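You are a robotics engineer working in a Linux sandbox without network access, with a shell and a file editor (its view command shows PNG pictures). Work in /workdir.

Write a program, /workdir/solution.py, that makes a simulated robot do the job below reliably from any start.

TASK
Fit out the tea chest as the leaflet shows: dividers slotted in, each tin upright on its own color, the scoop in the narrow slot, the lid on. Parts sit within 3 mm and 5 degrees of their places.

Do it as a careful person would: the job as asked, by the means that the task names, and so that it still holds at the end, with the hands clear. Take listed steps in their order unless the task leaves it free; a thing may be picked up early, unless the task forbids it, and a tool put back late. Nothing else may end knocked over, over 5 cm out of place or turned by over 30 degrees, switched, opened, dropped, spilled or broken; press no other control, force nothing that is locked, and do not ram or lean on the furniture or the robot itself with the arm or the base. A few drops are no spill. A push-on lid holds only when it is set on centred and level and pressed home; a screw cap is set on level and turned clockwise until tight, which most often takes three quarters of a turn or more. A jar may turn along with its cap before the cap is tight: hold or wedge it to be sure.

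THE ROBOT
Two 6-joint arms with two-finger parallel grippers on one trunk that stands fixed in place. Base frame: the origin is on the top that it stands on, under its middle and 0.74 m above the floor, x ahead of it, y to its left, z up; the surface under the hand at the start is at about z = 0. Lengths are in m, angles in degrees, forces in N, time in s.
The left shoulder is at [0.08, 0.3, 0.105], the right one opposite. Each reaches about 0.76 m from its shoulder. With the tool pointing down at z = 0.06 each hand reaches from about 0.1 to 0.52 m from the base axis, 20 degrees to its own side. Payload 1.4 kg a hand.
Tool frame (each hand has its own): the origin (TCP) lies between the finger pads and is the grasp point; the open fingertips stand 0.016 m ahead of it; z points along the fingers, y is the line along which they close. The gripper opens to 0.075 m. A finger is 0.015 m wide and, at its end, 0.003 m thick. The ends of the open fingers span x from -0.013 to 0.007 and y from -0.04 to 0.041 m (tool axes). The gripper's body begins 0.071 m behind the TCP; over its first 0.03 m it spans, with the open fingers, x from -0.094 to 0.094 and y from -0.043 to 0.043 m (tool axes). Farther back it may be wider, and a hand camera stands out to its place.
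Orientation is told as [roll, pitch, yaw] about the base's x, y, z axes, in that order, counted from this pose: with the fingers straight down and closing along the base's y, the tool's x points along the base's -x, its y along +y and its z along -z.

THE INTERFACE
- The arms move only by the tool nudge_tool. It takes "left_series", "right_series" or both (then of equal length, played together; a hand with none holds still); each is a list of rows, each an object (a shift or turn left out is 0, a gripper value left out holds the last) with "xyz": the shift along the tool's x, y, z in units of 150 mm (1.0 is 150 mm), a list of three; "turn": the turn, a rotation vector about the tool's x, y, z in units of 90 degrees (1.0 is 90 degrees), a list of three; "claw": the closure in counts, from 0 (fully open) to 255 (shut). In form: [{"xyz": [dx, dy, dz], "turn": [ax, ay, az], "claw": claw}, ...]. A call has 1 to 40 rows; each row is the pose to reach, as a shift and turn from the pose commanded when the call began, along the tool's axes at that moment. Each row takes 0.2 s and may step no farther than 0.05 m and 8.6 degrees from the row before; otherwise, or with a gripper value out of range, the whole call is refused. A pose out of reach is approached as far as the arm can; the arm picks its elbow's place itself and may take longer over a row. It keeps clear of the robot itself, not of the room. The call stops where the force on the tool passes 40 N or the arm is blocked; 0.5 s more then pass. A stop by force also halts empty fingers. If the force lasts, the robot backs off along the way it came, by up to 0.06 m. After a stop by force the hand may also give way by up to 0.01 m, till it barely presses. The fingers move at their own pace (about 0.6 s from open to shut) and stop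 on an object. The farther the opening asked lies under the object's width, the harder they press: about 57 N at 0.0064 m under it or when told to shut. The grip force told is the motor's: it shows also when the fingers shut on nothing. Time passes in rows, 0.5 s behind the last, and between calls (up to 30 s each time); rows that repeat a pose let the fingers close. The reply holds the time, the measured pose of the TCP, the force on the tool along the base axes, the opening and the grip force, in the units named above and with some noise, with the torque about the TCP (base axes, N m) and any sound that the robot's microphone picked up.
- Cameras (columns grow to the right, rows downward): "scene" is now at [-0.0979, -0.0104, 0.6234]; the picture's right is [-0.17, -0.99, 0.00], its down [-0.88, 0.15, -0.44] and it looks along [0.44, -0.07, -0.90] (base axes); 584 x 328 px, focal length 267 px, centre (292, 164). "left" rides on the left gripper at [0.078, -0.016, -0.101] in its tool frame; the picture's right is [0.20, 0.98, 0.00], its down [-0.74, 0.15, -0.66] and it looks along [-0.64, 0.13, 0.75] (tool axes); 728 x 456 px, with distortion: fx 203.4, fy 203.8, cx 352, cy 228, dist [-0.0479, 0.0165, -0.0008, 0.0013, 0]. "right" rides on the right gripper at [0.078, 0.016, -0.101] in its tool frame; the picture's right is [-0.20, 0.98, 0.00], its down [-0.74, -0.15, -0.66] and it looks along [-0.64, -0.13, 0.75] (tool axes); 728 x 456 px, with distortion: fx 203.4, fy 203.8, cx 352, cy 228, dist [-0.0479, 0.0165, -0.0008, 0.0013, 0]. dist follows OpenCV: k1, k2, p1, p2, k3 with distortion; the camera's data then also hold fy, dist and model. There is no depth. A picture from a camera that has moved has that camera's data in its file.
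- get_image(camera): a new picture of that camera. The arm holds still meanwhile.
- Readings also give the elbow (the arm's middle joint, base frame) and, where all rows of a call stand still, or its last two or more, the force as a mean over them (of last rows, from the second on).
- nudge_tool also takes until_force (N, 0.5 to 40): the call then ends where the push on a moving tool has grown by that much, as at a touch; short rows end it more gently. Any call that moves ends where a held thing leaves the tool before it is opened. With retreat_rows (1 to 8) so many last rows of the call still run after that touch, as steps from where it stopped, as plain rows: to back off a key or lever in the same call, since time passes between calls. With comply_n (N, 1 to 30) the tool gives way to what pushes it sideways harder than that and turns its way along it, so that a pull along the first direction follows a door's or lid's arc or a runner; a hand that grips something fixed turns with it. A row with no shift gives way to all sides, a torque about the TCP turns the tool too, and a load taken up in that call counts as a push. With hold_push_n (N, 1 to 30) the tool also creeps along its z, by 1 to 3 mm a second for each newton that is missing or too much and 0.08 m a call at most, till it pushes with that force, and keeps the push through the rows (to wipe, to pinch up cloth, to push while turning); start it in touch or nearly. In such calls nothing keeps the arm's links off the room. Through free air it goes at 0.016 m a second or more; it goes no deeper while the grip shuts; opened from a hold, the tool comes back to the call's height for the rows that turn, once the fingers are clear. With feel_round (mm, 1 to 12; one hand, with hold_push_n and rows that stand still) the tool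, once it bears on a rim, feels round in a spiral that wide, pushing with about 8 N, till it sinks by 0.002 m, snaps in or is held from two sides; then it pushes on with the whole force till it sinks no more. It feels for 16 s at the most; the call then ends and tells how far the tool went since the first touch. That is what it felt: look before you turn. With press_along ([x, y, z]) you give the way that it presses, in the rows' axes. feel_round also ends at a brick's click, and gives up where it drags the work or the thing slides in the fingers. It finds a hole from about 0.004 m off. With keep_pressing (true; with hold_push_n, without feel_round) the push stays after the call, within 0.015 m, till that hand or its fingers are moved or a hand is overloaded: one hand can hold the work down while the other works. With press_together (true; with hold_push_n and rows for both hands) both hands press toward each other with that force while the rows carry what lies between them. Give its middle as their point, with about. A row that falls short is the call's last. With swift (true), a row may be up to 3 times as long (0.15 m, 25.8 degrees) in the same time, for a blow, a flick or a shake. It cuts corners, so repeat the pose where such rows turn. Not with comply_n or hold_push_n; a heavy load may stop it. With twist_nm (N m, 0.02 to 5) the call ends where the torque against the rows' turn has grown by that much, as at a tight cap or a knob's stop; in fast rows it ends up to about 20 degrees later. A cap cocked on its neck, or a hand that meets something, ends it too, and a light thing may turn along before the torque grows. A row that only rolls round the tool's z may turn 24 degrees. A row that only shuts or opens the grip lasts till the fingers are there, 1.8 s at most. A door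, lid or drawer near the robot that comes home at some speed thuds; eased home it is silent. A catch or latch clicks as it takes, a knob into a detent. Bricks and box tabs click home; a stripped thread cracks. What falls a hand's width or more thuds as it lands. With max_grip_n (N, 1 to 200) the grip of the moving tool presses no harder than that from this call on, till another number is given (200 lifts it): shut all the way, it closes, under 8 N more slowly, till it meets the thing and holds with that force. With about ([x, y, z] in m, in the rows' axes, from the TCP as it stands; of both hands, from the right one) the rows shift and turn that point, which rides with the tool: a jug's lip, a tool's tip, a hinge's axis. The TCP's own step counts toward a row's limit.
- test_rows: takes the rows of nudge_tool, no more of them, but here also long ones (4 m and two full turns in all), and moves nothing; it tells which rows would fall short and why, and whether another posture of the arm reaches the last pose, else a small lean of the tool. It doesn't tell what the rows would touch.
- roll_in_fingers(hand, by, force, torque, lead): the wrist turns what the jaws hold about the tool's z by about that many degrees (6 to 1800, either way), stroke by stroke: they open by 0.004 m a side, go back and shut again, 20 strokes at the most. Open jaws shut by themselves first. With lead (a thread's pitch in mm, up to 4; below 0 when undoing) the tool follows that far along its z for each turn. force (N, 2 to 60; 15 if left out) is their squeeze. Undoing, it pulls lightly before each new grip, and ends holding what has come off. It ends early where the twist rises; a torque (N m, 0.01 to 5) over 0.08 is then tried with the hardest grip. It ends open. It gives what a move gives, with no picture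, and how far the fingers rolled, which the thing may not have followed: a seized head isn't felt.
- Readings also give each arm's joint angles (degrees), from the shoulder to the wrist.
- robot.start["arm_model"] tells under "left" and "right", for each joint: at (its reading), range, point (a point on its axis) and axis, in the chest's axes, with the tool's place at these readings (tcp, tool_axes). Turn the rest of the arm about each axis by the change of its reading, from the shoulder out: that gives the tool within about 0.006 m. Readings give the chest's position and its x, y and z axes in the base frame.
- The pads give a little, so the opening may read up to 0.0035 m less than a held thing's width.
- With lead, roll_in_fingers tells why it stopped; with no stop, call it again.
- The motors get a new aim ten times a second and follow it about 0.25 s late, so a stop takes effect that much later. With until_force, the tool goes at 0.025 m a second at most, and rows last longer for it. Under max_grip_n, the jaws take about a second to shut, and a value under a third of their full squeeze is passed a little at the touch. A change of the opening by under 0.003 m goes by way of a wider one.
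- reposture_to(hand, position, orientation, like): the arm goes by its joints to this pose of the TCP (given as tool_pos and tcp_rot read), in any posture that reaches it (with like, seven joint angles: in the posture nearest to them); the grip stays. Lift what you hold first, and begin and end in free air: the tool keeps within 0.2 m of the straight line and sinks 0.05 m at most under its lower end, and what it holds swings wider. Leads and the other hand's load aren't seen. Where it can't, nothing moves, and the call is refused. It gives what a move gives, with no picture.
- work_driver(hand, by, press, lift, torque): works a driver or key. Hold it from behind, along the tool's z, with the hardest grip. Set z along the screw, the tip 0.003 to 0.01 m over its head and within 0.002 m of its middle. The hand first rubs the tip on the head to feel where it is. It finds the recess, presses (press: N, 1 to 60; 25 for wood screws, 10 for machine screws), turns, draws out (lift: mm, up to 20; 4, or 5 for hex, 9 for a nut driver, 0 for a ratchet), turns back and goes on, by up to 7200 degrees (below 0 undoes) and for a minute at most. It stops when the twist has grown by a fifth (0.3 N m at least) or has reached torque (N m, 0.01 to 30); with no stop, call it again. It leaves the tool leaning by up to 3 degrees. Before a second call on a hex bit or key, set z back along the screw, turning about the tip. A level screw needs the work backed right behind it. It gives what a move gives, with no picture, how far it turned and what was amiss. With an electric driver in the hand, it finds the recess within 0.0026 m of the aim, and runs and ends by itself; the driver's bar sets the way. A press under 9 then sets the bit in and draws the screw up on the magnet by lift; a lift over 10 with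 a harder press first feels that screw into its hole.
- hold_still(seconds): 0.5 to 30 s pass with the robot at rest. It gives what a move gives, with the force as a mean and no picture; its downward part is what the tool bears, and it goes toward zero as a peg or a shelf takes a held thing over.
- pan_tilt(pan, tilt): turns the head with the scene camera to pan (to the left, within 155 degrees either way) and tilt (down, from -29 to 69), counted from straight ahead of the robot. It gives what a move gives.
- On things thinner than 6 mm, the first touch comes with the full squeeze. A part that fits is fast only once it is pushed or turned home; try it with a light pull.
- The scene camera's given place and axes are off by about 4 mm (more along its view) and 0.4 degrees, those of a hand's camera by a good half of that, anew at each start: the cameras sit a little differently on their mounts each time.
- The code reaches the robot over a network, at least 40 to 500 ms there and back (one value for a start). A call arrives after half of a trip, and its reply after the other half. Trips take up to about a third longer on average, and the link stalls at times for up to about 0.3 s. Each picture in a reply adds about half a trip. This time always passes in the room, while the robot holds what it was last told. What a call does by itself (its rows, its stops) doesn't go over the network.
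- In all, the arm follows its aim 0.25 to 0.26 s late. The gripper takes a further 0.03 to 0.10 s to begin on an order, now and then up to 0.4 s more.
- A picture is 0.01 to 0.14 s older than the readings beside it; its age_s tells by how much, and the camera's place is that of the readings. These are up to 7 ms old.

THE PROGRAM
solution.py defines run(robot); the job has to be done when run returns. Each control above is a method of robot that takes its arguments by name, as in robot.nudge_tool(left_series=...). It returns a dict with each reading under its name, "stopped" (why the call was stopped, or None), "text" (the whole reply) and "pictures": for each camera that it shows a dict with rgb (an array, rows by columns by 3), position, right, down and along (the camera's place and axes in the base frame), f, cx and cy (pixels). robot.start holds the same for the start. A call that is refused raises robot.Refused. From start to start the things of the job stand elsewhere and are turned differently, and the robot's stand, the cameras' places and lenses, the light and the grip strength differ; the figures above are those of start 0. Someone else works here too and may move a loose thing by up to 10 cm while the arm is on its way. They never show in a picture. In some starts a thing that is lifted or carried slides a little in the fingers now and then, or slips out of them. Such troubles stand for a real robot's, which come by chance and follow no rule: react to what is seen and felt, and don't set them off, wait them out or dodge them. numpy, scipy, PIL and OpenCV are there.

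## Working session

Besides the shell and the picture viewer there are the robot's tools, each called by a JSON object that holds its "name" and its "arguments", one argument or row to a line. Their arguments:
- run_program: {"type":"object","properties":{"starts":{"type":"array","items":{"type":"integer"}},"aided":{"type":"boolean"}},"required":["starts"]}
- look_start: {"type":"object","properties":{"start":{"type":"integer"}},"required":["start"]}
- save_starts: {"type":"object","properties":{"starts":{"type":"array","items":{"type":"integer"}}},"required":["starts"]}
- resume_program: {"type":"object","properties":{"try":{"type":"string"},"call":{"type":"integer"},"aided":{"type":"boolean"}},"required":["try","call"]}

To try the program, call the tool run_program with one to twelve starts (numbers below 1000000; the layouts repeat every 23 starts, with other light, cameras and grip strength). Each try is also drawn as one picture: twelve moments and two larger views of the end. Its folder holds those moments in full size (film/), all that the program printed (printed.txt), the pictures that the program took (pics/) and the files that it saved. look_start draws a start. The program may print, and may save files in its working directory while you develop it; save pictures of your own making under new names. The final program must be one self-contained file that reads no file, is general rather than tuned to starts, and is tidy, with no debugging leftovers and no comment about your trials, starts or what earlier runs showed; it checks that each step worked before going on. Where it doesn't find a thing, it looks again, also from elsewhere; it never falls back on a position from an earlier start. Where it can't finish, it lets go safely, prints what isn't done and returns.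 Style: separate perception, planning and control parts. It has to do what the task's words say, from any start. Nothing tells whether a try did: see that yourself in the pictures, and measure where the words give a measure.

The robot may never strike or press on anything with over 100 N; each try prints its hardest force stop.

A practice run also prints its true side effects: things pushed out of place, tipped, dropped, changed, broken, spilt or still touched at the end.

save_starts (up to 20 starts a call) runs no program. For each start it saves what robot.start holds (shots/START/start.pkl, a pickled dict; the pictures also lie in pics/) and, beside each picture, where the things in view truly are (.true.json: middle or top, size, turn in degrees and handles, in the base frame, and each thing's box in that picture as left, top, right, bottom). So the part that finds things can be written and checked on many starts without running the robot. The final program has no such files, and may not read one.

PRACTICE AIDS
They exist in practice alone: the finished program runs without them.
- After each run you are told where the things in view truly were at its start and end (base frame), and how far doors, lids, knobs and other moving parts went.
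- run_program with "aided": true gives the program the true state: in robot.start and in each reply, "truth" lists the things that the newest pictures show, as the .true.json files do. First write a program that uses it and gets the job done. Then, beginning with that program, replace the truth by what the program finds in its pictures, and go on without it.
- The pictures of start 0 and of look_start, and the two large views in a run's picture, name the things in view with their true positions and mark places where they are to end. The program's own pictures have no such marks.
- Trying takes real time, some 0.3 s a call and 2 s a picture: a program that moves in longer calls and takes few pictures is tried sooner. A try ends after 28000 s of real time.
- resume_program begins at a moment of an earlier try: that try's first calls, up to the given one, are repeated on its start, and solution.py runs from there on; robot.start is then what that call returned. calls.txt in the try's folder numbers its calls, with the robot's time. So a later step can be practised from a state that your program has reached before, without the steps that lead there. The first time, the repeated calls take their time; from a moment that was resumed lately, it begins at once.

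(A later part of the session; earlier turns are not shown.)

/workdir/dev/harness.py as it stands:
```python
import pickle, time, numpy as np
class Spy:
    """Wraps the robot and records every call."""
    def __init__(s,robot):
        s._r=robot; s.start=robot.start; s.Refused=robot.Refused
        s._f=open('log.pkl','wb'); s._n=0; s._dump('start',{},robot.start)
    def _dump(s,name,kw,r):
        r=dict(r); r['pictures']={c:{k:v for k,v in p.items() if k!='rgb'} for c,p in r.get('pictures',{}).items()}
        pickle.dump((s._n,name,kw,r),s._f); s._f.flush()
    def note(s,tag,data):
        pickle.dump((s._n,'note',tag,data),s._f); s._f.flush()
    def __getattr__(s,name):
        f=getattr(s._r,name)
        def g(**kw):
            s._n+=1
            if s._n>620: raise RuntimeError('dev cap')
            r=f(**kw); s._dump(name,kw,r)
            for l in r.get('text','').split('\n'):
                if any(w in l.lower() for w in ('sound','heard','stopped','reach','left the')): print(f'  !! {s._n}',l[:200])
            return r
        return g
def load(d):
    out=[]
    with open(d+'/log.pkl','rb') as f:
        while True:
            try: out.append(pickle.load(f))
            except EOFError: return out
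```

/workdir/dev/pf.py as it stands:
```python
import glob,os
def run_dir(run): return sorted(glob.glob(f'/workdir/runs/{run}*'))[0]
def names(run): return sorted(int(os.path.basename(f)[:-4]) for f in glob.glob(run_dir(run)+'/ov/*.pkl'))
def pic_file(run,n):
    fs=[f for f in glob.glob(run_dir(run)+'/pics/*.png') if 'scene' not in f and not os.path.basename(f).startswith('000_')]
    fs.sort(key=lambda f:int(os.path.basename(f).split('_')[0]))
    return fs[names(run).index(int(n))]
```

```bash
cd /workdir; cat src/1b_things.py; cat src/1_parts.py
```

```text
# ======================================================================================
# The things of the job
# ======================================================================================


class Thing:
    """Something on the table.  What stands in it (parts with their seats) moves along with it.

    A search for its pattern tries the given yaws.  From one score on the thing is likely to be there,
    and from another, to which its edges add, it is sure to be.  A fit of its shape in a new place
    needs enough support, and is checked against its lookalike poses.  A slim thing doesn't tell its
    own distance and lean well.
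    """

    yaws, likely, sure, errors = np.radians(range(0, 360, 4)), 0.85, 1.27, (0.0005, 0.3 * DEG)
    turns, lookalikes, enough, slim = (0,), [], 0.55, False
    name = shape = pattern = blocks = landmarks = None

    def __init__(self):
        self.pose = None
        self.contents = {}
        self.measured = None      # where a hand's camera last found it
        self.refuted = []      # places where it was sought in vain since then

    @property
    def top(self):
        return (self.blocks[:, 2] + self.blocks[:, 5]).max()

    def move_to(self, frame):
        self.pose = frame
        for part, seat in self.contents.items():
            part.pose = None if frame is None else frame @ seat @ part.offset
            part.measured = part.measured if frame is None else part.pose

    def alike(self, frame):
        """Of the poses that look like the given one, the one turned most like the thing's."""
        return max((frame @ upright(yaw=yaw) for yaw in self.turns), key=lambda f: f[:3, 0] @ self.pose[:3, 0])

    def bodies(self, frame):
        """Points on each of the thing's blocks."""
        return [carry(frame, row[:3] + (np.vstack([circle(row[6], z, 12) for z in (-row[5], 0, row[5])]) if row[6]
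                                        else hull_points(np.array([-row[3:6], row[3:6]]), 0.02)))
                for row in self.blocks]

    def outline(self, frame):
        return np.vstack(self.bodies(frame))


class Chest(Thing):
    name, errors = "chest", (0.0006, 0.25 * DEG, 0.0006, 0.15 * DEG)
    blocks = np.array([block(solid) for solid in chest_shape().solids])

    @property
    def tins(self):
        return [part for part in self.contents if isinstance(part, Tin)]

    @property
    def shape(self):
        return sum((part.shape.moved(seat) for part, seat in self.contents.items() if isinstance(part, Divider)),
                   chest_shape([tin.colour for tin in self.tins]))

    @property
    def landmarks(self):
        """The tops of its tins, which can be picked out from much farther off than its own edges."""
        tops = [loop(carry(self.contents[tin] @ tin.offset, circle(TIN_TOP, TIN_HEIGHT)), TINTS[tin.colour])
                for tin in self.tins]
        return Shape(tops) if len(tops) > 1 else None

    @property
    def walls(self):
        """The boxes that hide what goes into it."""
        return np.vstack([self.shape.solids] + [tin.shape.moved(tin.seat).solids for tin in self.tins])

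    @property
    def pattern(self):
        return chest_pattern([tin.colour for tin in self.tins])

    @property
    def sure(self):
        return 1.2 - 0.03 * len(self.tins)


class Rest(Thing):
    name, yaws, errors = "divider rest", np.radians(range(0, 360, 2)), (0.001, 0.5 * DEG)
    sure, enough = 1.2, 0.5
    blocks = np.array([block(box(-0.055, 0.055, -0.05, 0.05, 0, REST_TOP))]
                      + [block(box(s * 0.032, s * 0.05, -0.045, 0.045, 0, 0.02)) for s in (-1, 1)])

    @property
    def shape(self):
        return sum((part.shape.moved(seat) for part, seat in self.contents.items()), rest_shape())

    @property
    def lookalikes(self):
        """It looks much the same when turned about the middle of what stands in it."""
        rows = [seat[1, 3] for seat in self.contents.values()]
        return [upright(0, min(rows) + max(rows), 0, np.pi)] if rows else []

    @property
    def pattern(self):
        return rest_pattern([(part.half_length, seat[1, 3]) for part, seat in self.contents.items()])


class Leaflet(Thing):
    name, yaws, pattern = "leaflet", np.radians(range(-12, 13, 3)), leaflet_pattern()
    blocks = np.array([block(box(0.5 * z, 0.19, -0.21, 0.21, z, z + 0.03)) for z in np.arange(0, 0.26, 0.03)])


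class Part(Thing):
    """A thing that goes into the chest, where it sinks by its depth into its seat.

    It looks the same after each of its turns.  The fingers come to it with the given opening and
    find it that wide.  Play is how well it must be lined up to go in.
    Give is how far it may slide in the fingers (shifts and turns in the tool's axes), and trust
    the weight of each new look at it there.  Leeway is how far it may lie from its seat (in its
    own axes), and tolerance how far it is left lying.
    """

    turns, depth, rise, relay_cost = (0, np.pi), RIM - FLOOR, 0.045, 2.5
    jitter, trust, tolerance = 0.8, 0.0, 0.002
    give = np.array([0.004, 0.00005, 0.004, 0.05 * DEG, 5 * DEG, 0.05 * DEG])
    leeway = np.array([0.002, 0.002, 0.0002, 0.2 * DEG, 0.2 * DEG, 2 * DEG])
    seat = width = opening = play = None
    offset = upright()      # from its seat in the chest or the rest, as measured last

    def is_home(self):
        distance, angle = gap_between(self.offset, upright())
        return distance < self.tolerance and angle < 3 * DEG

    def set_grips(self, x, z, yaws, tilts):
        """Tool poses with their costs.  The middle of the fingers' last 16 mm is at (x, 0, z);
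        the hand's camera is toward the yaw, and the hand leans that way by the tilt."""
        self.grips = np.array([upright(x, 0, z, yaw * DEG) @ pose(turn(tilt * DEG * Y) @ np.diag([1.0, -1, -1]))
                               @ pose(position=-0.008 * Z) for yaw in yaws for tilt in tilts])
        self.grip_costs = [(tilt / (24 if tilt > 0 else 16)) ** 2 for _ in yaws for tilt in tilts]


class Divider(Part):
    width, opening, play = 2 * DIVIDER_HALF, 0.028, 0.002
    jitter, tolerance, relay_cost, enough, slim = 0.3, 0.0025, 12, 0.4, True
    errors, lookalikes = (0.008, 5 * DEG), [upright(y=y) for y in (-0.0035, 0.0035)]
    leeway = np.array([0.002, 0.001, 0.0001, DEG, 0.05 * DEG, DEG])

    def __init__(self, name, half_length, grip_x, seat, **notches):
        super().__init__()
        self.name, self.half_length, self.seat = name, half_length, seat
        self.shape, self.pattern = divider_shape(half_length, **notches), divider_pattern([(half_length, 0)], 0)
        self.blocks = np.array([block(box(-half_length, half_length, -DIVIDER_HALF, DIVIDER_HALF,
                                          0, DIVIDER_HEIGHT))])
        self.set_grips(grip_x, DIVIDER_HEIGHT - 0.016, [0], range(-24, 37, 6))


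class Tin(Part):
    width, opening, play, trust = 2 * TIN_RADIUS, 0.068, 0.0013, 0.5
    turns, yaws, errors = tuple(np.radians(range(0, 360, 15))), np.radians(range(0, 180, 15)), (0.001, DEG)
    blocks = np.array([post(TIN_RADIUS, 0, TIN_HEIGHT)])
    upper_part = np.vstack([circle(TIN_RADIUS, z, 16) for z in (0.035, TIN_HEIGHT)])

    def __init__(self, colour):
        super().__init__()
        self.name, self.colour, self.seat = colour + " tin", colour, upright(*cell_centre(colour), FLOOR)
        self.shape, self.pattern = tin_shape(colour), tin_pattern(colour)
        self.sure = {"black": 1.27, "yellow": 1.2}.get(colour, 1.1)
        self.set_grips(0, TIN_HEIGHT - 0.009, [0], range(-12, 49, 6))


class Scoop(Part):
    name, shape, pattern, likely = "scoop", scoop_shape(), scoop_pattern(), 0.91
    width, opening, play, slim = 2 * HANDLE_HALF, 0.036, 0.002, True
    turns, seat, errors, rise = (0,), upright(0, SLOT_Y, FLOOR), (0.002, 3 * DEG), 0.072
    blocks = np.array([block(box(-0.075, BOWL, -HANDLE_HALF, HANDLE_HALF, 0, HANDLE_TOP)),
                       block(box(BOWL, 0.075, -0.015, 0.015, 0, 0.018))])

    def __init__(self):
        super().__init__()
        self.set_grips(0, 0.0155, [0, 180], range(-12, 31, 6))


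class Lid(Part):
    name, shape, pattern, likely, sure = "lid", lid_shape(), lid_pattern(), 0.95, 1.4
    width, opening = 2 * KNOB_RADIUS, 0.05
    yaws, seat, depth = np.radians(range(0, 180, 4)), upright(0, 0, LEDGE), FLOOR + TIN_HEIGHT - LEDGE
    lookalikes, relay_cost = [upright(yaw=np.pi / 2)], 6
    give = np.array([0.003, 0.001, 0.003, 2 * DEG, 3 * DEG, 3 * DEG])
    blocks = np.array([block(box(-0.095, 0.095, -0.0885, 0.0885, 0, LID_TOP)), post(KNOB_RADIUS, LID_TOP, KNOB_TOP)])

    def __init__(self):
        super().__init__()
        self.set_grips(0, KNOB_TOP - 0.009, range(0, 180, 30), range(-8, 33, 8))

    def is_home(self):
        """A lid that lies level and below the top of the lip is held in place by it."""
        x, y, z = self.offset[:3, 3]
        return z < 0.0025 and lean_of(self.offset) < 1.3 * DEG and np.hypot(x, y) < 0.007


class Workplace:
    """All things, as far as their places are known."""

    def __init__(self):
        self.chest, self.rest, self.leaflets = Chest(), Rest(), []
        self.dividers = [Divider("long divider", 0.086, 0, upright(0, CELLS_Y, FLOOR),
                                 top_notches=(-PITCH / 2, PITCH / 2))]
        self.dividers += [Divider(f"{order} short divider", 0.0575, -0.02,
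                                  upright(s * PITCH / 2, CELLS_Y, FLOOR, np.pi / 2), bottom_notches=(0,))
                          for order, s in (("first", -1), ("second", 1))]
        self.rest.contents = {part: upright(0, (1 - i) * REST_PITCH, REST_TOP)
                              for i, part in enumerate(self.dividers)}
        self.tins = [Tin(colour) for colour in CELLS]
        self.scoop, self.lid = Scoop(), Lid()
        self.parts = self.dividers + self.tins + [self.scoop, self.lid]

    def others(self, skip=None):
        """The things whose places are known."""
        return [thing for thing in (self.chest, self.rest, *self.leaflets, *self.parts)
                if thing is not skip and thing.pose is not None]

    def obstacles(self, skip=None):
        """Things count where they are known to be, or else where they were measured last."""
        things = (self.chest, self.rest, *self.leaflets, *self.parts)
        places = [(thing.measured if thing.pose is None else thing.pose, thing.blocks)
                  for thing in things if thing is not skip]
        return [(frame, blocks) for frame, blocks in places if frame is not None]

    def holder(self, part):
        """The chest or the rest that a part stands in, else the part itself."""
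        return next((thing for thing in (self.chest, self.rest) if part in thing.contents), part)

# ======================================================================================
# What the things look like.  Each has its origin in the middle of its foot.
# ======================================================================================

FLOOR, LEDGE, RIM = 0.008, 0.039, 0.046      # heights in the chest
PITCH, CELLS_Y, SLOT_Y = 0.057, 0.022, -0.0587
TIN_RADIUS, TIN_TOP, TIN_HEIGHT = 0.0235, 0.0219, 0.060      # the top's radius is that of its colour
DIVIDER_HEIGHT, DIVIDER_HALF = 0.038, 0.0025
REST_PITCH, REST_TOP = 0.036, 0.008
LID_TOP, KNOB_TOP, KNOB_RADIUS = 0.0415, 0.064, 0.011
HANDLE_HALF, HANDLE_TOP, BOWL = 0.0065, 0.017, 0.019      # the scoop's bowl begins at that x

# The leaflet's cells, as (column, row), in the order of its steps.
CELLS = {"blue": (1, 1), "green": (0, 1), "red": (-1, 1),
         "black": (1, -1), "purple": (0, -1), "yellow": (-1, -1)}

# Mixes of red, green and blue (relative to the table) in which a thing stands out.  Those of the
# colours are zero or less for the table, for steel and for white.
PALE = np.array([1, 1, 1]) / 3
TINTS = {"red": np.array([0.9, -0.5, -0.4]), "green": np.array([-0.85, 1.0, -0.2]),
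         "blue": np.array([-0.9, 0.0, 0.66]), "yellow": np.array([0.4, 0.4, -0.8]),
         "purple": np.array([0.2, -1.0, 0.68]), "black": -PALE,
         "scoop": np.array([1.0, 0.1, -1.1])}
IN_SHADOW = 0.6      # leniency for edges that a shadow can turn from light to dark


def cell_centre(colour):
    column, row = CELLS[colour]
    return np.array([column * PITCH, CELLS_Y + row * PITCH / 2])


def line(start, end, side, tint=PALE, leniency=0.0, spacing=0.004):
    """Samples of a straight edge, one row each: place, direction, the side on which the tint is
    stronger, the tint, and how much any other change of colour counts as well."""
    start, end = np.array(start, float), np.array(end, float)
    length = np.linalg.norm(end - start)
    along = (end - start) / length
    count = int(length / spacing) + 1
    trim = min(0.0015, length / 3)
    steps = np.linspace(trim, length - trim, count) if count > 1 else np.array([length / 2])
    rest = np.tile(np.r_[along, side, tint, leniency], (count, 1))
    return np.hstack([start + steps[:, None] * along, rest])


def rectangle(x, y, z, half_x, half_y, tint=PALE, leniency=0.0):
    """A level outline whose inside has more of the tint."""
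    return np.vstack(
        [line([x - half_x, y + s * half_y, z], [x + half_x, y + s * half_y, z], -s * Y, tint, leniency)
         for s in (-1, 1)] +
        [line([x + s * half_x, y - half_y, z], [x + s * half_x, y + half_y, z], -s * X, tint, leniency)
         for s in (-1, 1)])


def loop(points, tint, side=None, spacing=0.003):
    """A level, closed curve that has more of the tint inside, or on the given side."""
    points = np.vstack([points, points[:1]])
    ends = np.r_[0, np.cumsum(np.linalg.norm(np.diff(points, axis=0), axis=1))]
    marks = np.linspace(0, ends[-1], round(ends[-1] / spacing), endpoint=False)
    places = np.column_stack([np.interp(marks, ends, column) for column in points.T])
    along = np.roll(places, -1, 0) - np.roll(places, 1, 0)
    along /= np.linalg.norm(along, axis=1, keepdims=True)
    sides = np.cross(Z, along) if side is None else np.tile(side, (len(places), 1))
    return np.hstack([places, along, sides, np.tile(np.r_[tint, 0], (len(places), 1))])


def oval(x0, x1, half_y, z, corner):
    """Points round a level rectangle with round corners."""
    rim = carry(upright(yaw=np.pi / 32), circle(corner, z, 32))
    rim[:, 0] += np.where(rim[:, 0] > 0, x1 - corner, x0 + corner)
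    rim[:, 1] += np.where(rim[:, 1] > 0, half_y - corner, corner - half_y)
    return rim


def rounded_block(x0, x1, half_y, height, corner, bevels):
    """Points on a block with round corners and softened lower and upper edges."""
    rims = []
    for angle in np.linspace(0, np.pi / 2, 4):
        for bevel, face, way in zip(bevels, (0, height), (1, -1)):
            inset, rise = bevel * (1 - np.sin(angle)), bevel * (1 - np.cos(angle))
            rims.append(oval(x0 + inset, x1 - inset, half_y - inset, face + way * rise, corner - inset))
    return np.vstack(rims)


class Shape:
    """A thing's look: fixed edges, rounded lumps (points, tint) whose outlines depend on the
    view, and the boxes that hide its edges."""

    def __init__(self, edges=(), lumps=(), solids=()):
        self.edges = np.vstack([np.zeros((0, 13)), *edges])
        self.lumps = list(lumps)
        self.solids = np.array(solids).reshape(-1, 2, 3)

    def moved(self, frame):
        """The same shape set into another by a pose that turns it by quarter turns only."""
        edges = self.edges.copy()
        edges[:, :3] = carry(frame, edges[:, :3])
        edges[:, 3:6] = edges[:, 3:6] @ frame[:3, :3].T
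        edges[:, 6:9] = edges[:, 6:9] @ frame[:3, :3].T
        return Shape([edges], [(carry(frame, points), tint) for points, tint in self.lumps],
                     [np.sort(carry(frame, solid), 0) for solid in self.solids])

    def __add__(self, other):
        return Shape([self.edges, other.edges], self.lumps + other.lumps,
                     [*self.solids, *other.solids])


def chest_shape(filled=()):
    """The chest; the patches of the filled cells are covered."""
    inner, back, front, groove = 0.0832, 0.0767, -0.0327, 0.003
    lip_x, lip_y, slot_half = 0.0899, 0.0834, 0.018
    top = RIM - 0.0004
    edges = [rectangle(0, 0, top, lip_x, lip_y),
             rectangle(0, 0, LEDGE, 0.095, 0.0885, -PALE),
             rectangle(0, 0, 0, 0.095, 0.0885, -PALE),
             rectangle(0, SLOT_Y, top, inner, slot_half, -PALE)]
    for colour in CELLS:
        if colour not in filled:
            edges += [rectangle(*cell_centre(colour), FLOOR, 0.0222, 0.0222),
                      rectangle(*cell_centre(colour), FLOOR, 0.0195, 0.0195, -PALE)]
    walls = [(s * X, s * inner * X, Y, [front, CELLS_Y, back]) for s in (-1, 1)]
    walls += [(s * Y, y * Y, X, [-inner, -PITCH / 2, PITCH / 2, inner])
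              for s, y in ((1, back), (-1, front))]
    for out, face, along, stops in walls:
        for i, (a, b) in enumerate(zip(stops, stops[1:])):
            a, b = a + groove * (i > 0), b - groove * (i < len(stops) - 2)
            edges.append(line(face + a * along + top * Z, face + b * along + top * Z, out))
        for stop in stops[1:-1]:
            for s in (-1, 1):
                mouth = face + (stop + s * groove) * along + top * Z
                edges += [line(mouth, mouth + 0.004 * out, s * along),
                          line(mouth, mouth - 0.033 * Z, s * along)]
    solids = [box(-0.095, 0.095, -0.0885, 0.0885, 0, FLOOR),
              box(-lip_x, lip_x, back, lip_y, 0, top),
              box(-lip_x, lip_x, SLOT_Y + slot_half, front, 0, top),
              box(-lip_x, lip_x, -lip_y, SLOT_Y - slot_half, 0, top)]
    for s in (-1, 1):
        solids += [box(s * inner, s * lip_x, -lip_y, lip_y, 0, top),
                   box(s * lip_x, s * 0.095, -0.0885, 0.0885, 0, LEDGE),
                   box(-0.095, 0.095, s * lip_y, s * 0.0885, 0, LEDGE)]
    return Shape(edges, solids=solids)


def divider_shape(half_length, top_notches=(), bottom_notches=()):
    """On top, a darker strip of end grain shows at each end and beside each notch."""
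    half, top, notch, grain = DIVIDER_HALF, DIVIDER_HEIGHT, 0.0029, 0.00125

    def pieces(notches):
        stops = [-half_length] + [x + s * notch for x in notches for s in (-1, 1)] + [half_length]
        return list(zip(stops[::2], stops[1::2]))

    def across(x, side):
        return line([x, -half, top], [x, half, top], side * X, PALE, IN_SHADOW, 0.002)

    edges, solids = [], [box(-half_length, half_length, -half, half, top / 2 - 0.001, top / 2 + 0.001)]
    for a, b in pieces(top_notches):
        edges += [line([a, s * half, top], [b, s * half, top], -s * Y, PALE, IN_SHADOW, 0.002) for s in (-1, 1)]
        edges += [across(x + s * inset, s) for x, s in ((a, 1), (b, -1)) for inset in (0, grain)]
        solids.append(box(a, b, -half, half, top / 2, top))
    for a, b in pieces(bottom_notches):
        edges += [line([a, s * half, 0], [b, s * half, 0], Z, leniency=1) for s in (-1, 1)]
        solids.append(box(a, b, -half, half, 0, top / 2))
    for x in bottom_notches:
        edges += [across(x + s * (notch + inset), s * side) for s in (-1, 1) for inset, side in ((0, -1), (grain, 1))]
    return Shape(edges, solids=solids)


def rest_shape():
    edges = [rectangle(0, 0, z, 0.055, 0.05, -PALE, IN_SHADOW) for z in (0.001, REST_TOP - 0.001)]
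    return Shape(edges, solids=[box(-0.055, 0.055, -0.05, 0.05, 0, REST_TOP - 0.001)])


def tin_shape(colour):
    """The colour shows on top, and between the steel of the cap and that of the foot."""
    rings = [(TIN_TOP, TIN_HEIGHT, None), (0.0234, 0.0445, -Z), (0.0233, 0.0048, Z)]
    core = [box(-x, x, -y, y, 0, TIN_HEIGHT - 0.001) for x, y, _ in circle(TIN_RADIUS + 0.0002, 0, 32)[1:8]]
    return Shape([loop(circle(radius, z, 96), TINTS[colour], side) for radius, z, side in rings], solids=core)


def scoop_shape():
    tint = TINTS["scoop"]
    handle = rounded_block(-0.075, BOWL + 0.004, HANDLE_HALF, HANDLE_TOP, 0.0035, (0.003, 0.0007))
    bowl = rounded_block(BOWL, 0.075, 0.015, 0.018, 0.0125, (0.0085, 0.0003))
    return Shape([loop(oval(BOWL + 0.0026, 0.0726, 0.0125, 0.0184, 0.011), -PALE)], [(handle, tint), (bowl, tint)])


def lid_shape():
    edges = [rectangle(0, 0, LID_TOP, 0.0713, 0.0648),
             rectangle(0, 0, 0.04, 0.095, 0.0885, leniency=1),
             rectangle(0, 0, 0, 0.095, 0.0885, -PALE)]
    return Shape(edges, solids=[box(-0.095, 0.095, -0.0885, 0.0885, 0, 0.04)])


# A pattern lists likenesses, each with a weight and the spots where it is expected.


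def frame_spots(half_x, half_y, z, count=9):
    xs, ys = np.linspace(-half_x, half_x, count), np.linspace(-half_y, half_y, count)
    return np.vstack([grid(xs, [-half_y, half_y], [z]), grid([-half_x, half_x], ys[1:-1], [z])])


def chest_pattern(filled=()):
    pattern = [("bright", 0.6, frame_spots(0.087, 0.081, RIM)),
               ("bright", 0.2, grid(np.linspace(-0.07, 0.07, 8), [-0.0367], [RIM])),
               ("bright", -0.6, frame_spots(0.094, 0.088, LEDGE + 0.002)),
               ("bright", -0.2, grid(np.linspace(-0.07, 0.07, 8), [SLOT_Y], [RIM]))]
    for colour in CELLS:
        spots = circle(0.016, FLOOR + TIN_HEIGHT * (colour in filled), 8)
        pattern.append((colour, 0.17, spots + np.r_[cell_centre(colour), 0]))
    return pattern


def divider_pattern(rows, foot):
    """Dividers that stand side by side at a height, each given by its half length and its y."""
    top = foot + DIVIDER_HEIGHT
    tops = np.vstack([grid(np.arange(0.004 - half, half, 0.009), [y], [top]) for half, y in rows])
    ends = np.vstack([grid([-half - 0.014, -half - 0.007, half + 0.007, half + 0.014], [y], [top])
                      for half, y in rows])
    return [("bright", 1.3, tops), ("bright", -1.0, np.vstack([tops + 0.008 * Y, tops - 0.008 * Y])),
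            ("bright", -0.3, ends), ("maple", 0.2, tops)]


def rest_pattern(rows):
    plate = grid(np.linspace(-0.048, 0.048, 6), [-0.046, -0.018, 0.018, 0.046], [REST_TOP])
    if rows:
        return divider_pattern(rows, REST_TOP) + [("walnut", 0.3, plate)]
    return [("walnut", 1.0, plate), ("walnut", -1.0, frame_spots(0.064, 0.059, REST_TOP))]


def tin_pattern(colour):
    """A tin's top: a white label between two segments of its colour."""
    label = grid(np.linspace(-0.013, 0.013, 5), [-0.002, 0.002], [TIN_HEIGHT])
    segments = np.vstack([grid([-0.009, 0, 0.009], [-0.014, 0.014], [TIN_HEIGHT]),
                          grid([0], [-0.018, 0.018], [TIN_HEIGHT])])
    contrast = {"black": 0.7, "yellow": 0.1}.get(colour, 0.3)
    return [("bright", contrast, label), ("bright", -contrast, segments), (colour, 1.1 - contrast, segments),
            (colour, -0.3, label), (colour, -0.4, circle(0.03, TIN_HEIGHT, 12))]


def scoop_pattern():
    handle, bowl = np.arange(-0.07, 0.012, 0.008), np.arange(0.028, 0.07, 0.008)
    flanks = grid(handle, [-0.015, 0.015], [0.008])
    around = np.vstack([grid(bowl, [-0.025, 0.025], [0.008]), grid([-0.085, 0.085], [-0.004, 0, 0.004], [0.008])])
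    return [("warm", 0.9, grid(handle, [-0.002, 0.002], [0.012])), ("warm", -0.9, flanks),
            ("warm", 0.55, grid(bowl, [-0.011, 0, 0.011], [0.012])), ("warm", -0.55, around),
            ("table", 0.25, grid(handle, [-0.025, 0.025], [0]))]


def lid_pattern():
    inlay, border = frame_spots(0.066, 0.0595, LID_TOP), frame_spots(0.077, 0.0705, LID_TOP)
    return [("bright", 0.6, inlay), ("bright", -0.6, border), ("maple", 0.2, inlay), ("walnut", 0.3, border),
            ("walnut", 0.2, frame_spots(0.089, 0.0825, 0.04))]


def leaflet_pattern():
    def on_sheet(ys, zs):
        spots = grid([0], ys, zs)
        return spots + 0.5 * spots[:, 2:] * X

    across, up = np.linspace(-0.18, 0.18, 12), np.linspace(0.02, 0.16, 6)
    return [("white", 0.4, on_sheet(across, [0.012])), ("white", -0.4, grid([-0.012], across, [0])),
            ("white", 0.6, on_sheet([-0.2, -0.19, 0.19, 0.2], up)),
            ("white", -0.6, on_sheet([-0.232, -0.222, 0.222, 0.232], up))]


# A finger's section at several depths along the tool: (z, thickness, least x, greatest x).
FINGER = [(0.016, 0.003, -0.008, 0.007), (-0.010, 0.0078, -0.027, 0.008),
          (-0.050, 0.024, -0.062, 0.009), (-0.072, 0.025, -0.094, 0.009)]
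HAND_BODY = box(-0.094, 0.012, -0.047, 0.047, -0.105, -0.065)
HAND_MOTOR = box(-0.078, -0.010, -0.034, 0.034, -0.20, -0.105)
HAND_CAMERA = box(0.062, 0.100, -0.036, 0.036, -0.125, -0.088)


def finger_pieces(opening):
    """The corner points of the convex pieces of both fingers, in the tool frame."""
    pieces = []
    for side in (-1, 1):
        sections = [grid([x0, x1], [side * opening / 2, side * (opening / 2 + thick)], [z])
                    for z, thick, x0, x1 in FINGER]
        pieces += [np.vstack(pair) for pair in zip(sections, sections[1:])]
    return pieces


def finger_shape(side):
    """The outline of the open fingers as the camera of that hand sees it."""
    lines = [([-0.0432, 0.0376, -0.046], [-0.0076, 0.0376, 0.016], Y),
             ([-0.0424, -0.0374, -0.0362], [-0.0069, -0.0374, 0.012], -Y),
             ([-0.002, 0.0277, -0.0706], [-0.002, 0.0013, -0.0706], -Z)]
    for s in (-1, 1):
        lines += [([0.007, s * 0.0424, -0.009], [0.007, s * 0.0604, -0.053], -s * Y),
                  ([0.007, s * 0.04, 0.0098], [0.007, s * 0.04285, -0.006], -s * Y)]
    mirror = np.array([1, -side, 1])
    return Shape([line(mirror * a, mirror * b, mirror * dark, -PALE, spacing=0.002) for a, b, dark in lines])


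def finger_points(opening):
    depths = [0.016, 0.012, 0.008, 0.004, 0, -0.005, -0.01, -0.016, -0.023, -0.031, -0.04, -0.05, -0.06]
    table = np.array(FINGER[::-1])
    points = []
    for z in depths:
        thick, x0, x1 = (np.interp(z, table[:, 0], column) for column in table.T[1:])
        ys = np.outer([-1, 1], [opening / 2, opening / 2 + thick]).ravel()
        points.append(grid(np.linspace(x0, x1, 4), ys, [z]))
    return np.vstack(points)


def hull_points(solid, spacing):
    """Points on the faces of a box."""
    points = grid(*[np.linspace(a, b, int(np.ceil((b - a) / spacing)) + 1) for a, b in solid.T])
    return points[np.isclose(points[:, None], solid).any((1, 2))]


HAND_POINTS = np.vstack([hull_points(solid, 0.04) for solid in (HAND_BODY, HAND_MOTOR, HAND_CAMERA)])
ARM_RADIUS = 0.035


def block(solid, rounding=0.0):
    """A box with rounded upright edges, as middle, half sizes and that radius."""
    return np.r_[solid.mean(0), np.ptp(solid, axis=0) / 2, rounding]


def post(radius, z0, z1):
    return block(box(-radius, radius, -radius, radius, z0, z1), radius)


TRUNK = [(upright(), np.array([post(0.025, 0, 0.7), post(0.045, 0, 0.05)]))] + [
    (upright(0.06, y), np.array([post(0.042, 0, 0.14), block(box(-0.036, 0.036, -0.1, 0.1, -0.01, 0.004))]))
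    for y in (-0.3, 0.3)]
```

```bash
cd /workdir/dev; cat t40.py; grep -n "path merit" ../runs/03[67]*/trace.txt | head -30; cat lib.py | head -60
```

```text
from lib import *
import lib
run='037_start78'
eyes,arm,v=replay(run,201); w=eyes.workplace
P=Planner(w,{s:a.linkage for s,a in eyes.arms.items()},lambda p:True)
goal=np.radians([27,50,59,27,20,19]); goal=arm.linkage.raised(goal,0.045)
print(np.degrees(arm.joints),np.degrees(goal))
p=P.path(1,arm.joints,goal,0.068)
T=arm.linkage.tools(p); r=clearances(arm.linkage,p,0.068,w.obstacles())
for j,t,a,b in list(zip(p,T,*r))[::3]: print(np.degrees(j).round(),t[:3,3],round(a,3),round(b,3))
print([l.pose[:2,3] for l in w.leaflets])
L=load(run_dir(run)); 
for n,name,kw,r in L:
    if n==202: print(r['text'][:900]); print(len(kw['left_series']))
../runs/036_start69/trace.txt:120:  path merit -0.003 0.16 30
../runs/036_start69/trace.txt:155:  path merit -0.0316 0.16 30
../runs/036_start69/trace.txt:162:  path merit -0.0102 0.16 30
../runs/036_start75/trace.txt:126:  path merit -0.0012 0.16 30
../runs/036_start75/trace.txt:334:  path merit -0.0023 0.16 30
../runs/037_start78/trace.txt:240:  path merit -0.0122 0.16 30
../runs/037_start78/trace.txt:244:  path merit -0.0123 0.16 30
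../runs/037_start78/trace.txt:251:  path merit -0.0026 0.16 30
../runs/037_start79/trace.txt:357:  path merit -0.0026 0.16 30
../runs/037_start79/trace.txt:361:  path merit -0.002 0.16 30
../runs/037_start82/trace.txt:148:  path merit -0.0017 0.16 30
../runs/037_start82/trace.txt:152:  path merit -0.0022 0.16 30
"""dev: load the src parts as one module namespace"""
import glob, sys, types, pickle, json
sys.path.insert(0,'/workdir/dev')
def source(): return ''.join(l for f in sorted(glob.glob('/workdir/src/*.py')) for l in open(f) if '#DBG' not in l)
_ns={}
for _f in sorted(glob.glob('/workdir/src/*.py')): exec(compile(open(_f).read(),_f,'exec'),globals())
from harness import load
from pf import pic_file, names, run_dir
np.set_printoptions(precision=3,suppress=True,linewidth=200)
def read_pose(r,h): return pose(Rotation.from_euler('xyz',r[h+'_tcp_rot'],degrees=True).as_matrix()@TOOL_DOWN,r[h+'_tool_pos'])
def true_pose(t): return upright(t['centre'][0],t['centre'][1],t['foot_top_z'][0],t['yaw']*DEG)
def run_views(d):
    L=load(d); fs=[f for f in sorted(glob.glob(d+'/pics/*.png'),key=lambda f:int(f.split('/')[-1].split('_')[0])) if not f.split('/')[-1].startswith('000_')]
    out=[]; last=None; i=0
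    for n,name,kw,r in L:
        if name=='note': continue
        if 'left_tool_pos' in r: last=r
        if name=='get_image':
            c=kw['camera']; p=dict(r['pictures'][c]); p['rgb']=cv2.imread(fs[i])[:,:,::-1].copy(); v=View(p); v.name=fs[i].split('/')[-1][:-4]; v.cam=c; v.state=last; v.truth=r.get('truth'); v.pic=p; v.n=n
            if c!='scene': v.tool=read_pose(last,c); v.block_hand(v.tool,last[c+'_width'])
            out.append(v); i+=1
    return out
def overlay(v,items,scale=2,crop=None,blocked=None,gamma=1.0):
    im=(255*(v.pic['rgb'][:,:,::-1]/255.)**gamma).astype(np.uint8); im=cv2.resize(im,None,fx=scale,fy=scale,interpolation=cv2.INTER_CUBIC)
    b=v.blocked if blocked is None else blocked
    cs,_=cv2.findContours(cv2.resize(b,im.shape[1::-1],interpolation=cv2.INTER_NEAREST),cv2.RETR_LIST,cv2.CHAIN_APPROX_SIMPLE); cv2.drawContours(im,cs,-1,(255,128,0),1)
    allp=[]
    for shape,T in items:
        e=shape.edges[~hidden_by(shape.solids,shape.edges[:,:3],carry(inverse(T),v.pose[:3,3]))]; e=np.vstack([e,lump_outlines(v,shape,T)]); e=e[v.shows(carry(T,e[:,:3]),b)]
        if not len(e): continue
        f,n,c=match_edges(v,e,T,1.5); u=v.pixels(carry(T,e[:,:3])); r=((u-f)*n).sum(1); allp.append(u)
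        for p,x,k in zip(u,r,c):
            x0,y0=((p+0.5)*scale-0.5).round().astype(int); cv2.circle(im,(int(x0),int(y0)),1+(scale>3),(0,255,0) if abs(x)<0.7 and k>0.03 else (0,0,255),-1)
    if crop and allp:
        u=np.vstack(allp); c=(u.min(0)+u.max(0))/2; x0=int(np.clip(c[0]-crop[0]/2,0,v.size[0]-crop[0])*scale); y0=int(np.clip(c[1]-crop[1]/2,0,v.size[1]-crop[1])*scale); im=im[y0:y0+int(crop[1]*scale),x0:x0+int(crop[0]*scale)]
    elif crop: im=im[:int(crop[1]*scale),:int(crop[0]*scale)]
    im=im[::-1,::-1].copy() if v.cam!='scene' else im.copy()
    cv2.putText(im,v.name,(4,14),0,0.5,(0,255,255)); return im
def tile(ims,cols,out):
    ims=list(ims)
    while len(ims)%cols: ims.append(np.zeros_like(ims[0]))
    cv2.imwrite(out,np.vstack([np.hstack(ims[i:i+cols]) for i in range(0,len(ims),cols)]))
def shot(i,c):
    s=pickle.load(open(f'/workdir/shots/{i}/start.pkl','rb')); v=View(s['pictures'][c]); v.pic=s['pictures'][c]; v.cam=c; v.name=f'{i}{c}'; v.state=s
    v.truth=json.load(open(f'/workdir/shots/{i}/pics/000_{c}.true.json'))['things']
    if c!='scene': v.tool=read_pose(s,c)
    return v
def multi(v,shape,guess,spread,n=12,seed=0,**kw):
    rng=np.random.default_rng(seed); best=None
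    for k in range(n):
        f=fit_shape(v,shape,guess,spread,start=rng.normal(size=6)*np.array(spread)*0.6*(k>0),**kw)
        if best is None or f.points>best.points: best=f
    return best
def all_things(i):
    out=[]
    for c in ('scene','left','right'):
        for t in json.load(open(f'/workdir/shots/{i}/pics/000_{c}.true.json'))['things']:
            if not any(u['name']==t['name'] and u['centre']==t['centre'] for u in out): out.append(t)
    return out
def fill_truth(w,things):
```

```bash
cd /workdir; cat src/2_perception.py
```

```text
# ======================================================================================
# Perception
# ======================================================================================

Fit = namedtuple("Fit", "pose support points")


class View:
    """A picture with its camera.  Its colours are counted relative to the table's."""

    TABLE = grid(np.arange(0.0, 0.52, 0.008), np.arange(-0.6, 0.6, 0.008), [0.0])

    def __init__(self, picture):
        axes = np.array([picture["right"], picture["down"], picture["along"]], float).T
        self.pose = pose(nearest_rotation(axes), picture["position"])
        self.focal = np.array([picture["f"], picture.get("fy", picture["f"])], float)
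        self.centre = np.array([picture["cx"], picture["cy"]], float)
        self.distortion = picture.get("dist", [0.0] * 5)
        self.rgb = cv2.GaussianBlur(np.asarray(picture["rgb"], np.float32), (0, 0), 0.6)
        self.size = np.array(self.rgb.shape[1::-1])
        self.blocked = np.zeros(self.rgb.shape[:2], np.uint8)
        self._maps = {}

    def rays(self, points):
        """Undistorted picture coordinates of points, and their depths."""
        local = carry(inverse(self.pose), points)
        return local[..., :2] / np.maximum(local[..., 2:], 1e-3), local[..., 2]

    def pixels(self, points):
        flat = np.clip(self.rays(points)[0], -4, 4)
        x, y = flat[..., 0], flat[..., 1]
        k1, k2, p1, p2, k3 = self.distortion
        r2 = x * x + y * y
        gain = 1 + r2 * (k1 + r2 * (k2 + r2 * k3))
        bent = np.stack([x * gain + 2 * p1 * x * y + p2 * (r2 + 2 * x * x),
                         y * gain + p1 * (r2 + 2 * y * y) + 2 * p2 * x * y], -1)
        return bent * self.focal + self.centre

    def shows(self, points, blocked=None):
        """Which points lie in the picture and aren't behind something that was marked."""
        pixels = np.rint(self.pixels(points)).astype(int)
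        inside = ((pixels >= 3) & (pixels < self.size - 3)).all(-1) & (self.rays(points)[1] > 0.02)
        pixels = np.clip(pixels, 0, self.size - 1)
        blocked = self.blocked if blocked is None else blocked
        return inside & (blocked[pixels[..., 1], pixels[..., 0]] == 0)

    def apart(self, shape, a, b):
        """By how many pixels a shape's edges differ between two poses, on average."""
        points = np.vstack([shape.edges, lump_outlines(self, shape, a)])[:, :3]
        points = points[self.shows(carry(a, points))]
        gaps = np.linalg.norm(self.pixels(carry(a, points)) - self.pixels(carry(b, points)), axis=1)
        return gaps.mean() if len(gaps) else 0.0

    def covered(self, bodies, margin=2):
        """The blocked pixels, together with those near the outlines of convex bodies."""
        blocked = self.blocked.copy()
        for points in bodies:
            points = points[self.rays(points)[1] > 0.005]
            if len(points) < 3:
                continue
            hull = points[cv2.convexHull(self.rays(points)[0].astype(np.float32), returnPoints=False)[:, 0]]
            shares = np.linspace(0, 1, 6, endpoint=False)[:, None]
            rim = hull[:, None] + shares * (np.roll(hull, -1, 0) - hull)[:, None]
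            outline = np.clip(self.pixels(rim.reshape(-1, 3)), -4000, 4000).round().astype(np.int32)
            cv2.fillPoly(blocked, [outline], 1)
            cv2.polylines(blocked, [outline], True, 1, 2 * margin + 1)
        return blocked

    def block_hand(self, tool, opening, margin=4):
        pieces = finger_pieces(opening) + [corners(HAND_BODY), corners(HAND_MOTOR)]
        self.blocked = self.covered([carry(tool, piece) for piece in pieces], margin)

    @cached_property
    def relative(self):
        spots = np.rint(self.pixels(self.TABLE[self.shows(self.TABLE)])).astype(int)
        colours = self.rgb[spots[:, 1], spots[:, 0]] if len(spots) > 50 else self.rgb.reshape(-1, 3)
        return (self.rgb + 8) / (np.median(colours, 0).astype(np.float32) + 8)

    def likeness(self, name):
        """A picture of how much each pixel looks like a colour or a material."""
        if not self._maps:
            logs = np.log(self.relative)
            a, b, light = logs[..., 0] - logs[..., 1], logs[..., 2] - logs[..., 1], logs.mean(2)
            neutral = ramp(a, 0.06, -0.01) * ramp(a, -0.32, -0.22) * ramp(b, -0.02, 0.06) * ramp(b, 0.42, 0.3)
            self._maps = {
                "red": ramp(a, 0.25, 0.5) * ramp(b, 0.45, 0.3),
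                "green": ramp(a, -0.2, -0.4) * ramp(b, 0.12, -0.02),
                "blue": ramp(b - a, 0.45, 0.75) * ramp(a, 0.0, -0.15) * ramp(b, 0.1, 0.25),
                "yellow": ramp(b, -0.3, -0.55) * ramp(a, 0.25, 0.15) * ramp(a, -0.25, -0.15),
                "purple": ramp(b, 0.28, 0.5) * ramp(a, -0.02, 0.1),
                "black": neutral * ramp(light, -0.2, -0.45),
                "bright": ramp(light, -0.6, 0.4),
                "white": neutral * ramp(light, -0.2, 0.1),
                "warm": ramp(a - b, -0.15, 0.45) * ramp(a, 0.45, 0.3) * ramp(a, -0.3, -0.15),
                "walnut": ramp(a, 0.03, 0.12) * ramp(light, -0.15, -0.4) * ramp(a, 0.55, 0.4),
                "maple": ramp(light, -0.1, 0.25) * ramp(b, 0.05, -0.03) * ramp(b, -0.35, -0.25)
                * ramp(a, 0.14, 0.08) * ramp(a, -0.14, -0.08),
                "table": ramp(np.hypot(a, b), 0.16, 0.08) * ramp(light, -0.6, -0.35),
            }
        return self._maps[name]


def hidden_by(solids, points, eye, slack=0.0004):
    """Which points are hidden from the eye by boxes."""
    if not len(solids) or not len(points):
        return np.zeros(len(points), bool)
    way = eye - points
    way = np.where(np.abs(way) < 1e-9, 1e-9, way)[:, None]
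    a = (solids[:, 0] + slack - points[:, None]) / way
    b = (solids[:, 1] - slack - points[:, None]) / way
    enter, leave = np.minimum(a, b).max(2), np.maximum(a, b).min(2)
    return ((leave > np.maximum(enter, 0)) & (enter < 1)).any(1)


def lump_outlines(view, shape, frame, spacing=0.003):
    """Edge samples along the outer outline of a shape's lumps, in the shape's frame."""
    hulls = []
    for points, _ in shape.lumps:
        flat = view.rays(carry(frame, points))[0].astype(np.float32)
        order = cv2.convexHull(flat, returnPoints=False)[:, 0]
        hulls.append((points[order], flat[order]))
    found = [np.zeros((0, 13))]
    for i, (points, tint) in enumerate(shape.lumps):
        if tint is None:
            continue
        rim = np.vstack([hulls[i][0], hulls[i][0][:1]])
        lengths = np.linalg.norm(np.diff(rim, axis=0), axis=1)
        ends = np.cumsum(lengths)
        marks = np.arange(spacing / 2, ends[-1], spacing)
        piece = np.searchsorted(ends, marks)
        along = (rim[piece + 1] - rim[piece]) / lengths[piece, None]
        places = rim[piece + 1] - (ends[piece] - marks)[:, None] * along
        keep = np.ones(len(places), bool)
        flat = view.rays(carry(frame, places))[0]
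        for other, (_, outline) in enumerate(hulls):
            if other != i:
                keep &= [cv2.pointPolygonTest(outline, (float(x), float(y)), True) < -0.008 for x, y in flat]
        found.append(np.hstack([places, along, points.mean(0) - places,
                                np.tile(np.r_[tint, 0], (len(places), 1))])[keep])
    return np.vstack(found)


def match_edges(view, edges, frame, radius):
    """Looks across each edge sample for the edge in the picture.  Gives the pixel found, the
    edge's normal there, and its contrast as it would be in full light."""
    places = carry(frame, edges[:, :3])
    here = view.pixels(places)
    tangent = view.pixels(places + 1e-4 * edges[:, 3:6] @ frame[:3, :3].T) - here
    length = np.linalg.norm(tangent, axis=1, keepdims=True)
    tangent /= length + 1e-12
    normal = tangent[:, ::-1] * [-1, 1]
    side = view.pixels(places + 1e-4 * edges[:, 6:9] @ frame[:3, :3].T) - here
    normal *= np.where((side * normal).sum(1) < 0, -1, 1)[:, None]

    steps = np.arange(-radius - 1, radius + 1.01, 0.5)
    colours = 0
    for offset in (-1, 0, 1):
        spots = ((here + offset * tangent)[:, None] + steps[:, None] * normal[:, None]).astype(np.float32)
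        colours = colours + cv2.remap(view.relative, spots, None, cv2.INTER_CUBIC) / 3
    profile = np.einsum("nsc,nc->ns", colours, edges[:, 9:12])
    tinted = np.where(edges[:, 9:12].max(1, keepdims=True) > 0, np.maximum(profile, 0), profile)
    change = edges[:, 12:] * np.sqrt(np.square(colours[:, 2:] - colours[:, :-2]).mean(2))
    slope, steps = np.maximum(tinted[:, 2:] - tinted[:, :-2], change), steps[1:-1]
    peak = (slope[:, 1:-1] >= slope[:, :-2]) & (slope[:, 1:-1] > slope[:, 2:])
    merit = np.sqrt(slope[:, 1:-1]) * np.exp(-0.5 * (steps[1:-1] / radius) ** 2)
    best, rows = np.argmax(merit * peak, 1) + 1, np.arange(len(edges))
    contrast = slope[rows, best] * peak[rows, best - 1]

    # The tint tells which edge it is; the whole of its rise tells where that edge lies.
    slope = np.maximum(profile[:, 2:] - profile[:, :-2], change)
    for _ in range(3):
        best = np.clip(best + np.argmax([slope[rows, best + i] for i in (-1, 0, 1)], 0) - 1, 1, len(steps) - 2)
    a, b, c = slope[rows, best - 1], slope[rows, best], slope[rows, best + 1]
    offsets = steps[best] + 0.25 * np.clip((a - c) / np.minimum(a - 2 * b + c, -1e-9), -1, 1)
    light = 0.2 + 0.8 * ramp(colours[rows, best + 1].mean(1), 0, 1)
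    return here + offsets[:, None] * normal, normal, contrast / light


def fit_shape(view, shape, guess, spread, radii=(6, 4, 2.5, 1.5, 1.5), pivot=None, start=None,
              blocked=None, walls=None):
    """Moves a shape till its edges lie on those in the picture.

    spread holds how far it may be from the guess (three shifts, three turns, in the axes of the
    pivot); start is the first such offset to try; walls, a pose with boxes, may hide edges.
    The support of the result is the share of the visible edges that were found in place, with
    those that run along each of the shape's axes counting alike.
    """
    pivot = guess if pivot is None else pivot
    stiffness = np.diag(1 / np.square(spread))
    offset = np.zeros(6) if start is None else np.array(start, float)
    link, eye = inverse(pivot) @ guess, view.pose[:3, 3]

    def placed():
        return pivot @ pose(turn(offset[3:]), offset[:3]) @ link

    for radius in radii:
        frame = placed()
        edges = shape.edges[~hidden_by(shape.solids, shape.edges[:, :3], carry(inverse(frame), eye))]
        edges = np.vstack([edges, lump_outlines(view, shape, frame)])
        places = carry(frame, edges[:, :3])
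        seen = view.shows(places, blocked)
        if walls is not None:
            back = inverse(walls[0])
            seen &= ~hidden_by(walls[1], carry(back, places), carry(back, eye))
        if seen.sum() < 12:
            return Fit(guess, 0.0, 0)
        edges, places = edges[seen], places[seen]
        found, normal, contrast = match_edges(view, edges, frame, radius)
        trust = ramp(contrast, 0.015, 0.1)
        here = view.pixels(places)
        pull = np.stack([((view.pixels(places + 1e-5 * axis) - here) * normal).sum(1) / 1e-5
                         for axis in pivot[:3, :3].T], 1)
        arms = carry(inverse(pivot), places) - offset[:3]
        jacobian = np.hstack([pull, np.cross(arms, pull)])
        misfit = ((here - found) * normal).sum(1)
        for scale in (0.8, 0.5, 0.35, 0.35):
            weight = trust / (1 + (misfit / (scale * radius)) ** 2) ** 2 / (0.3 * radius) ** 2
            change = -np.linalg.solve(jacobian.T @ (jacobian * weight[:, None]) + stiffness,
                                      jacobian.T @ (weight * misfit) + stiffness @ offset)
            offset += change
            misfit += jacobian @ change
    agreeing = (np.abs(misfit) < 0.7) & (contrast > 0.03)
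    runs = np.abs(edges[:, 3:6]).argmax(1)
    return Fit(placed(), np.average(agreeing, weights=np.minimum(1, 30 / np.bincount(runs)[runs])), agreeing.sum())


def scan(view, pattern, area, step, yaws, count=3, blocked=None, taken=()):
    """Slides a pattern over an area of the table (least and greatest x and y).  A pattern lists
    likenesses, each with a weight and the spots where it's expected.  Gives the best scores
    with their poses, away from the places that are taken by obstacles."""
    pad = int(max(np.hypot(*points.T[:2]).max() for _, _, points in pattern) / step) + 2
    xs, ys = (np.arange(low - pad * step, high + (pad + 0.5) * step, step) for low, high in area)
    sights, layers = {}, []
    for name, weight, points in pattern:
        levels = np.round(points[:, 2] / 0.002) * 0.002
        for z in np.unique(levels):
            if z not in sights:
                plane = grid(xs, ys, [z]).reshape(len(xs), len(ys), 3)
                sights[z] = view.pixels(plane).astype(np.float32), view.shows(plane, blocked)
            layer = np.where(sights[z][1], cv2.remap(view.likeness(name), sights[z][0], None, cv2.INTER_LINEAR),
                             np.float32(0.3))
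            layers.append((layer * np.float32(weight / len(points)), points[levels == z]))
    rows, columns = len(xs) - 2 * pad, len(ys) - 2 * pad
    scores = np.zeros((len(yaws), rows, columns), np.float32)
    for score, yaw in zip(scores, yaws):
        for layer, points in layers:
            for i, j in np.rint(carry(upright(yaw=yaw), points)[:, :2] / step).astype(int) + pad:
                score += layer[i:i + rows, j:j + columns]
    room = distance_to(taken, grid(xs[pad:-pad], ys[pad:-pad], [0.004])).reshape(rows, columns)
    scores[:, room < 0.012] = -np.inf
    peaks, near = [], int(0.012 / step) + 1
    for _ in range(count):
        k, i, j = np.unravel_index(scores.argmax(), scores.shape)
        peaks.append((float(scores[k, i, j]), upright(xs[i + pad], ys[j + pad], 0, yaws[k])))
        alike = np.cos(np.asarray(yaws) - yaws[k]) > np.cos(25 * DEG)
        scores[alike, max(i - near, 0):i + near, max(j - near, 0):j + near] = -np.inf
    return peaks
```

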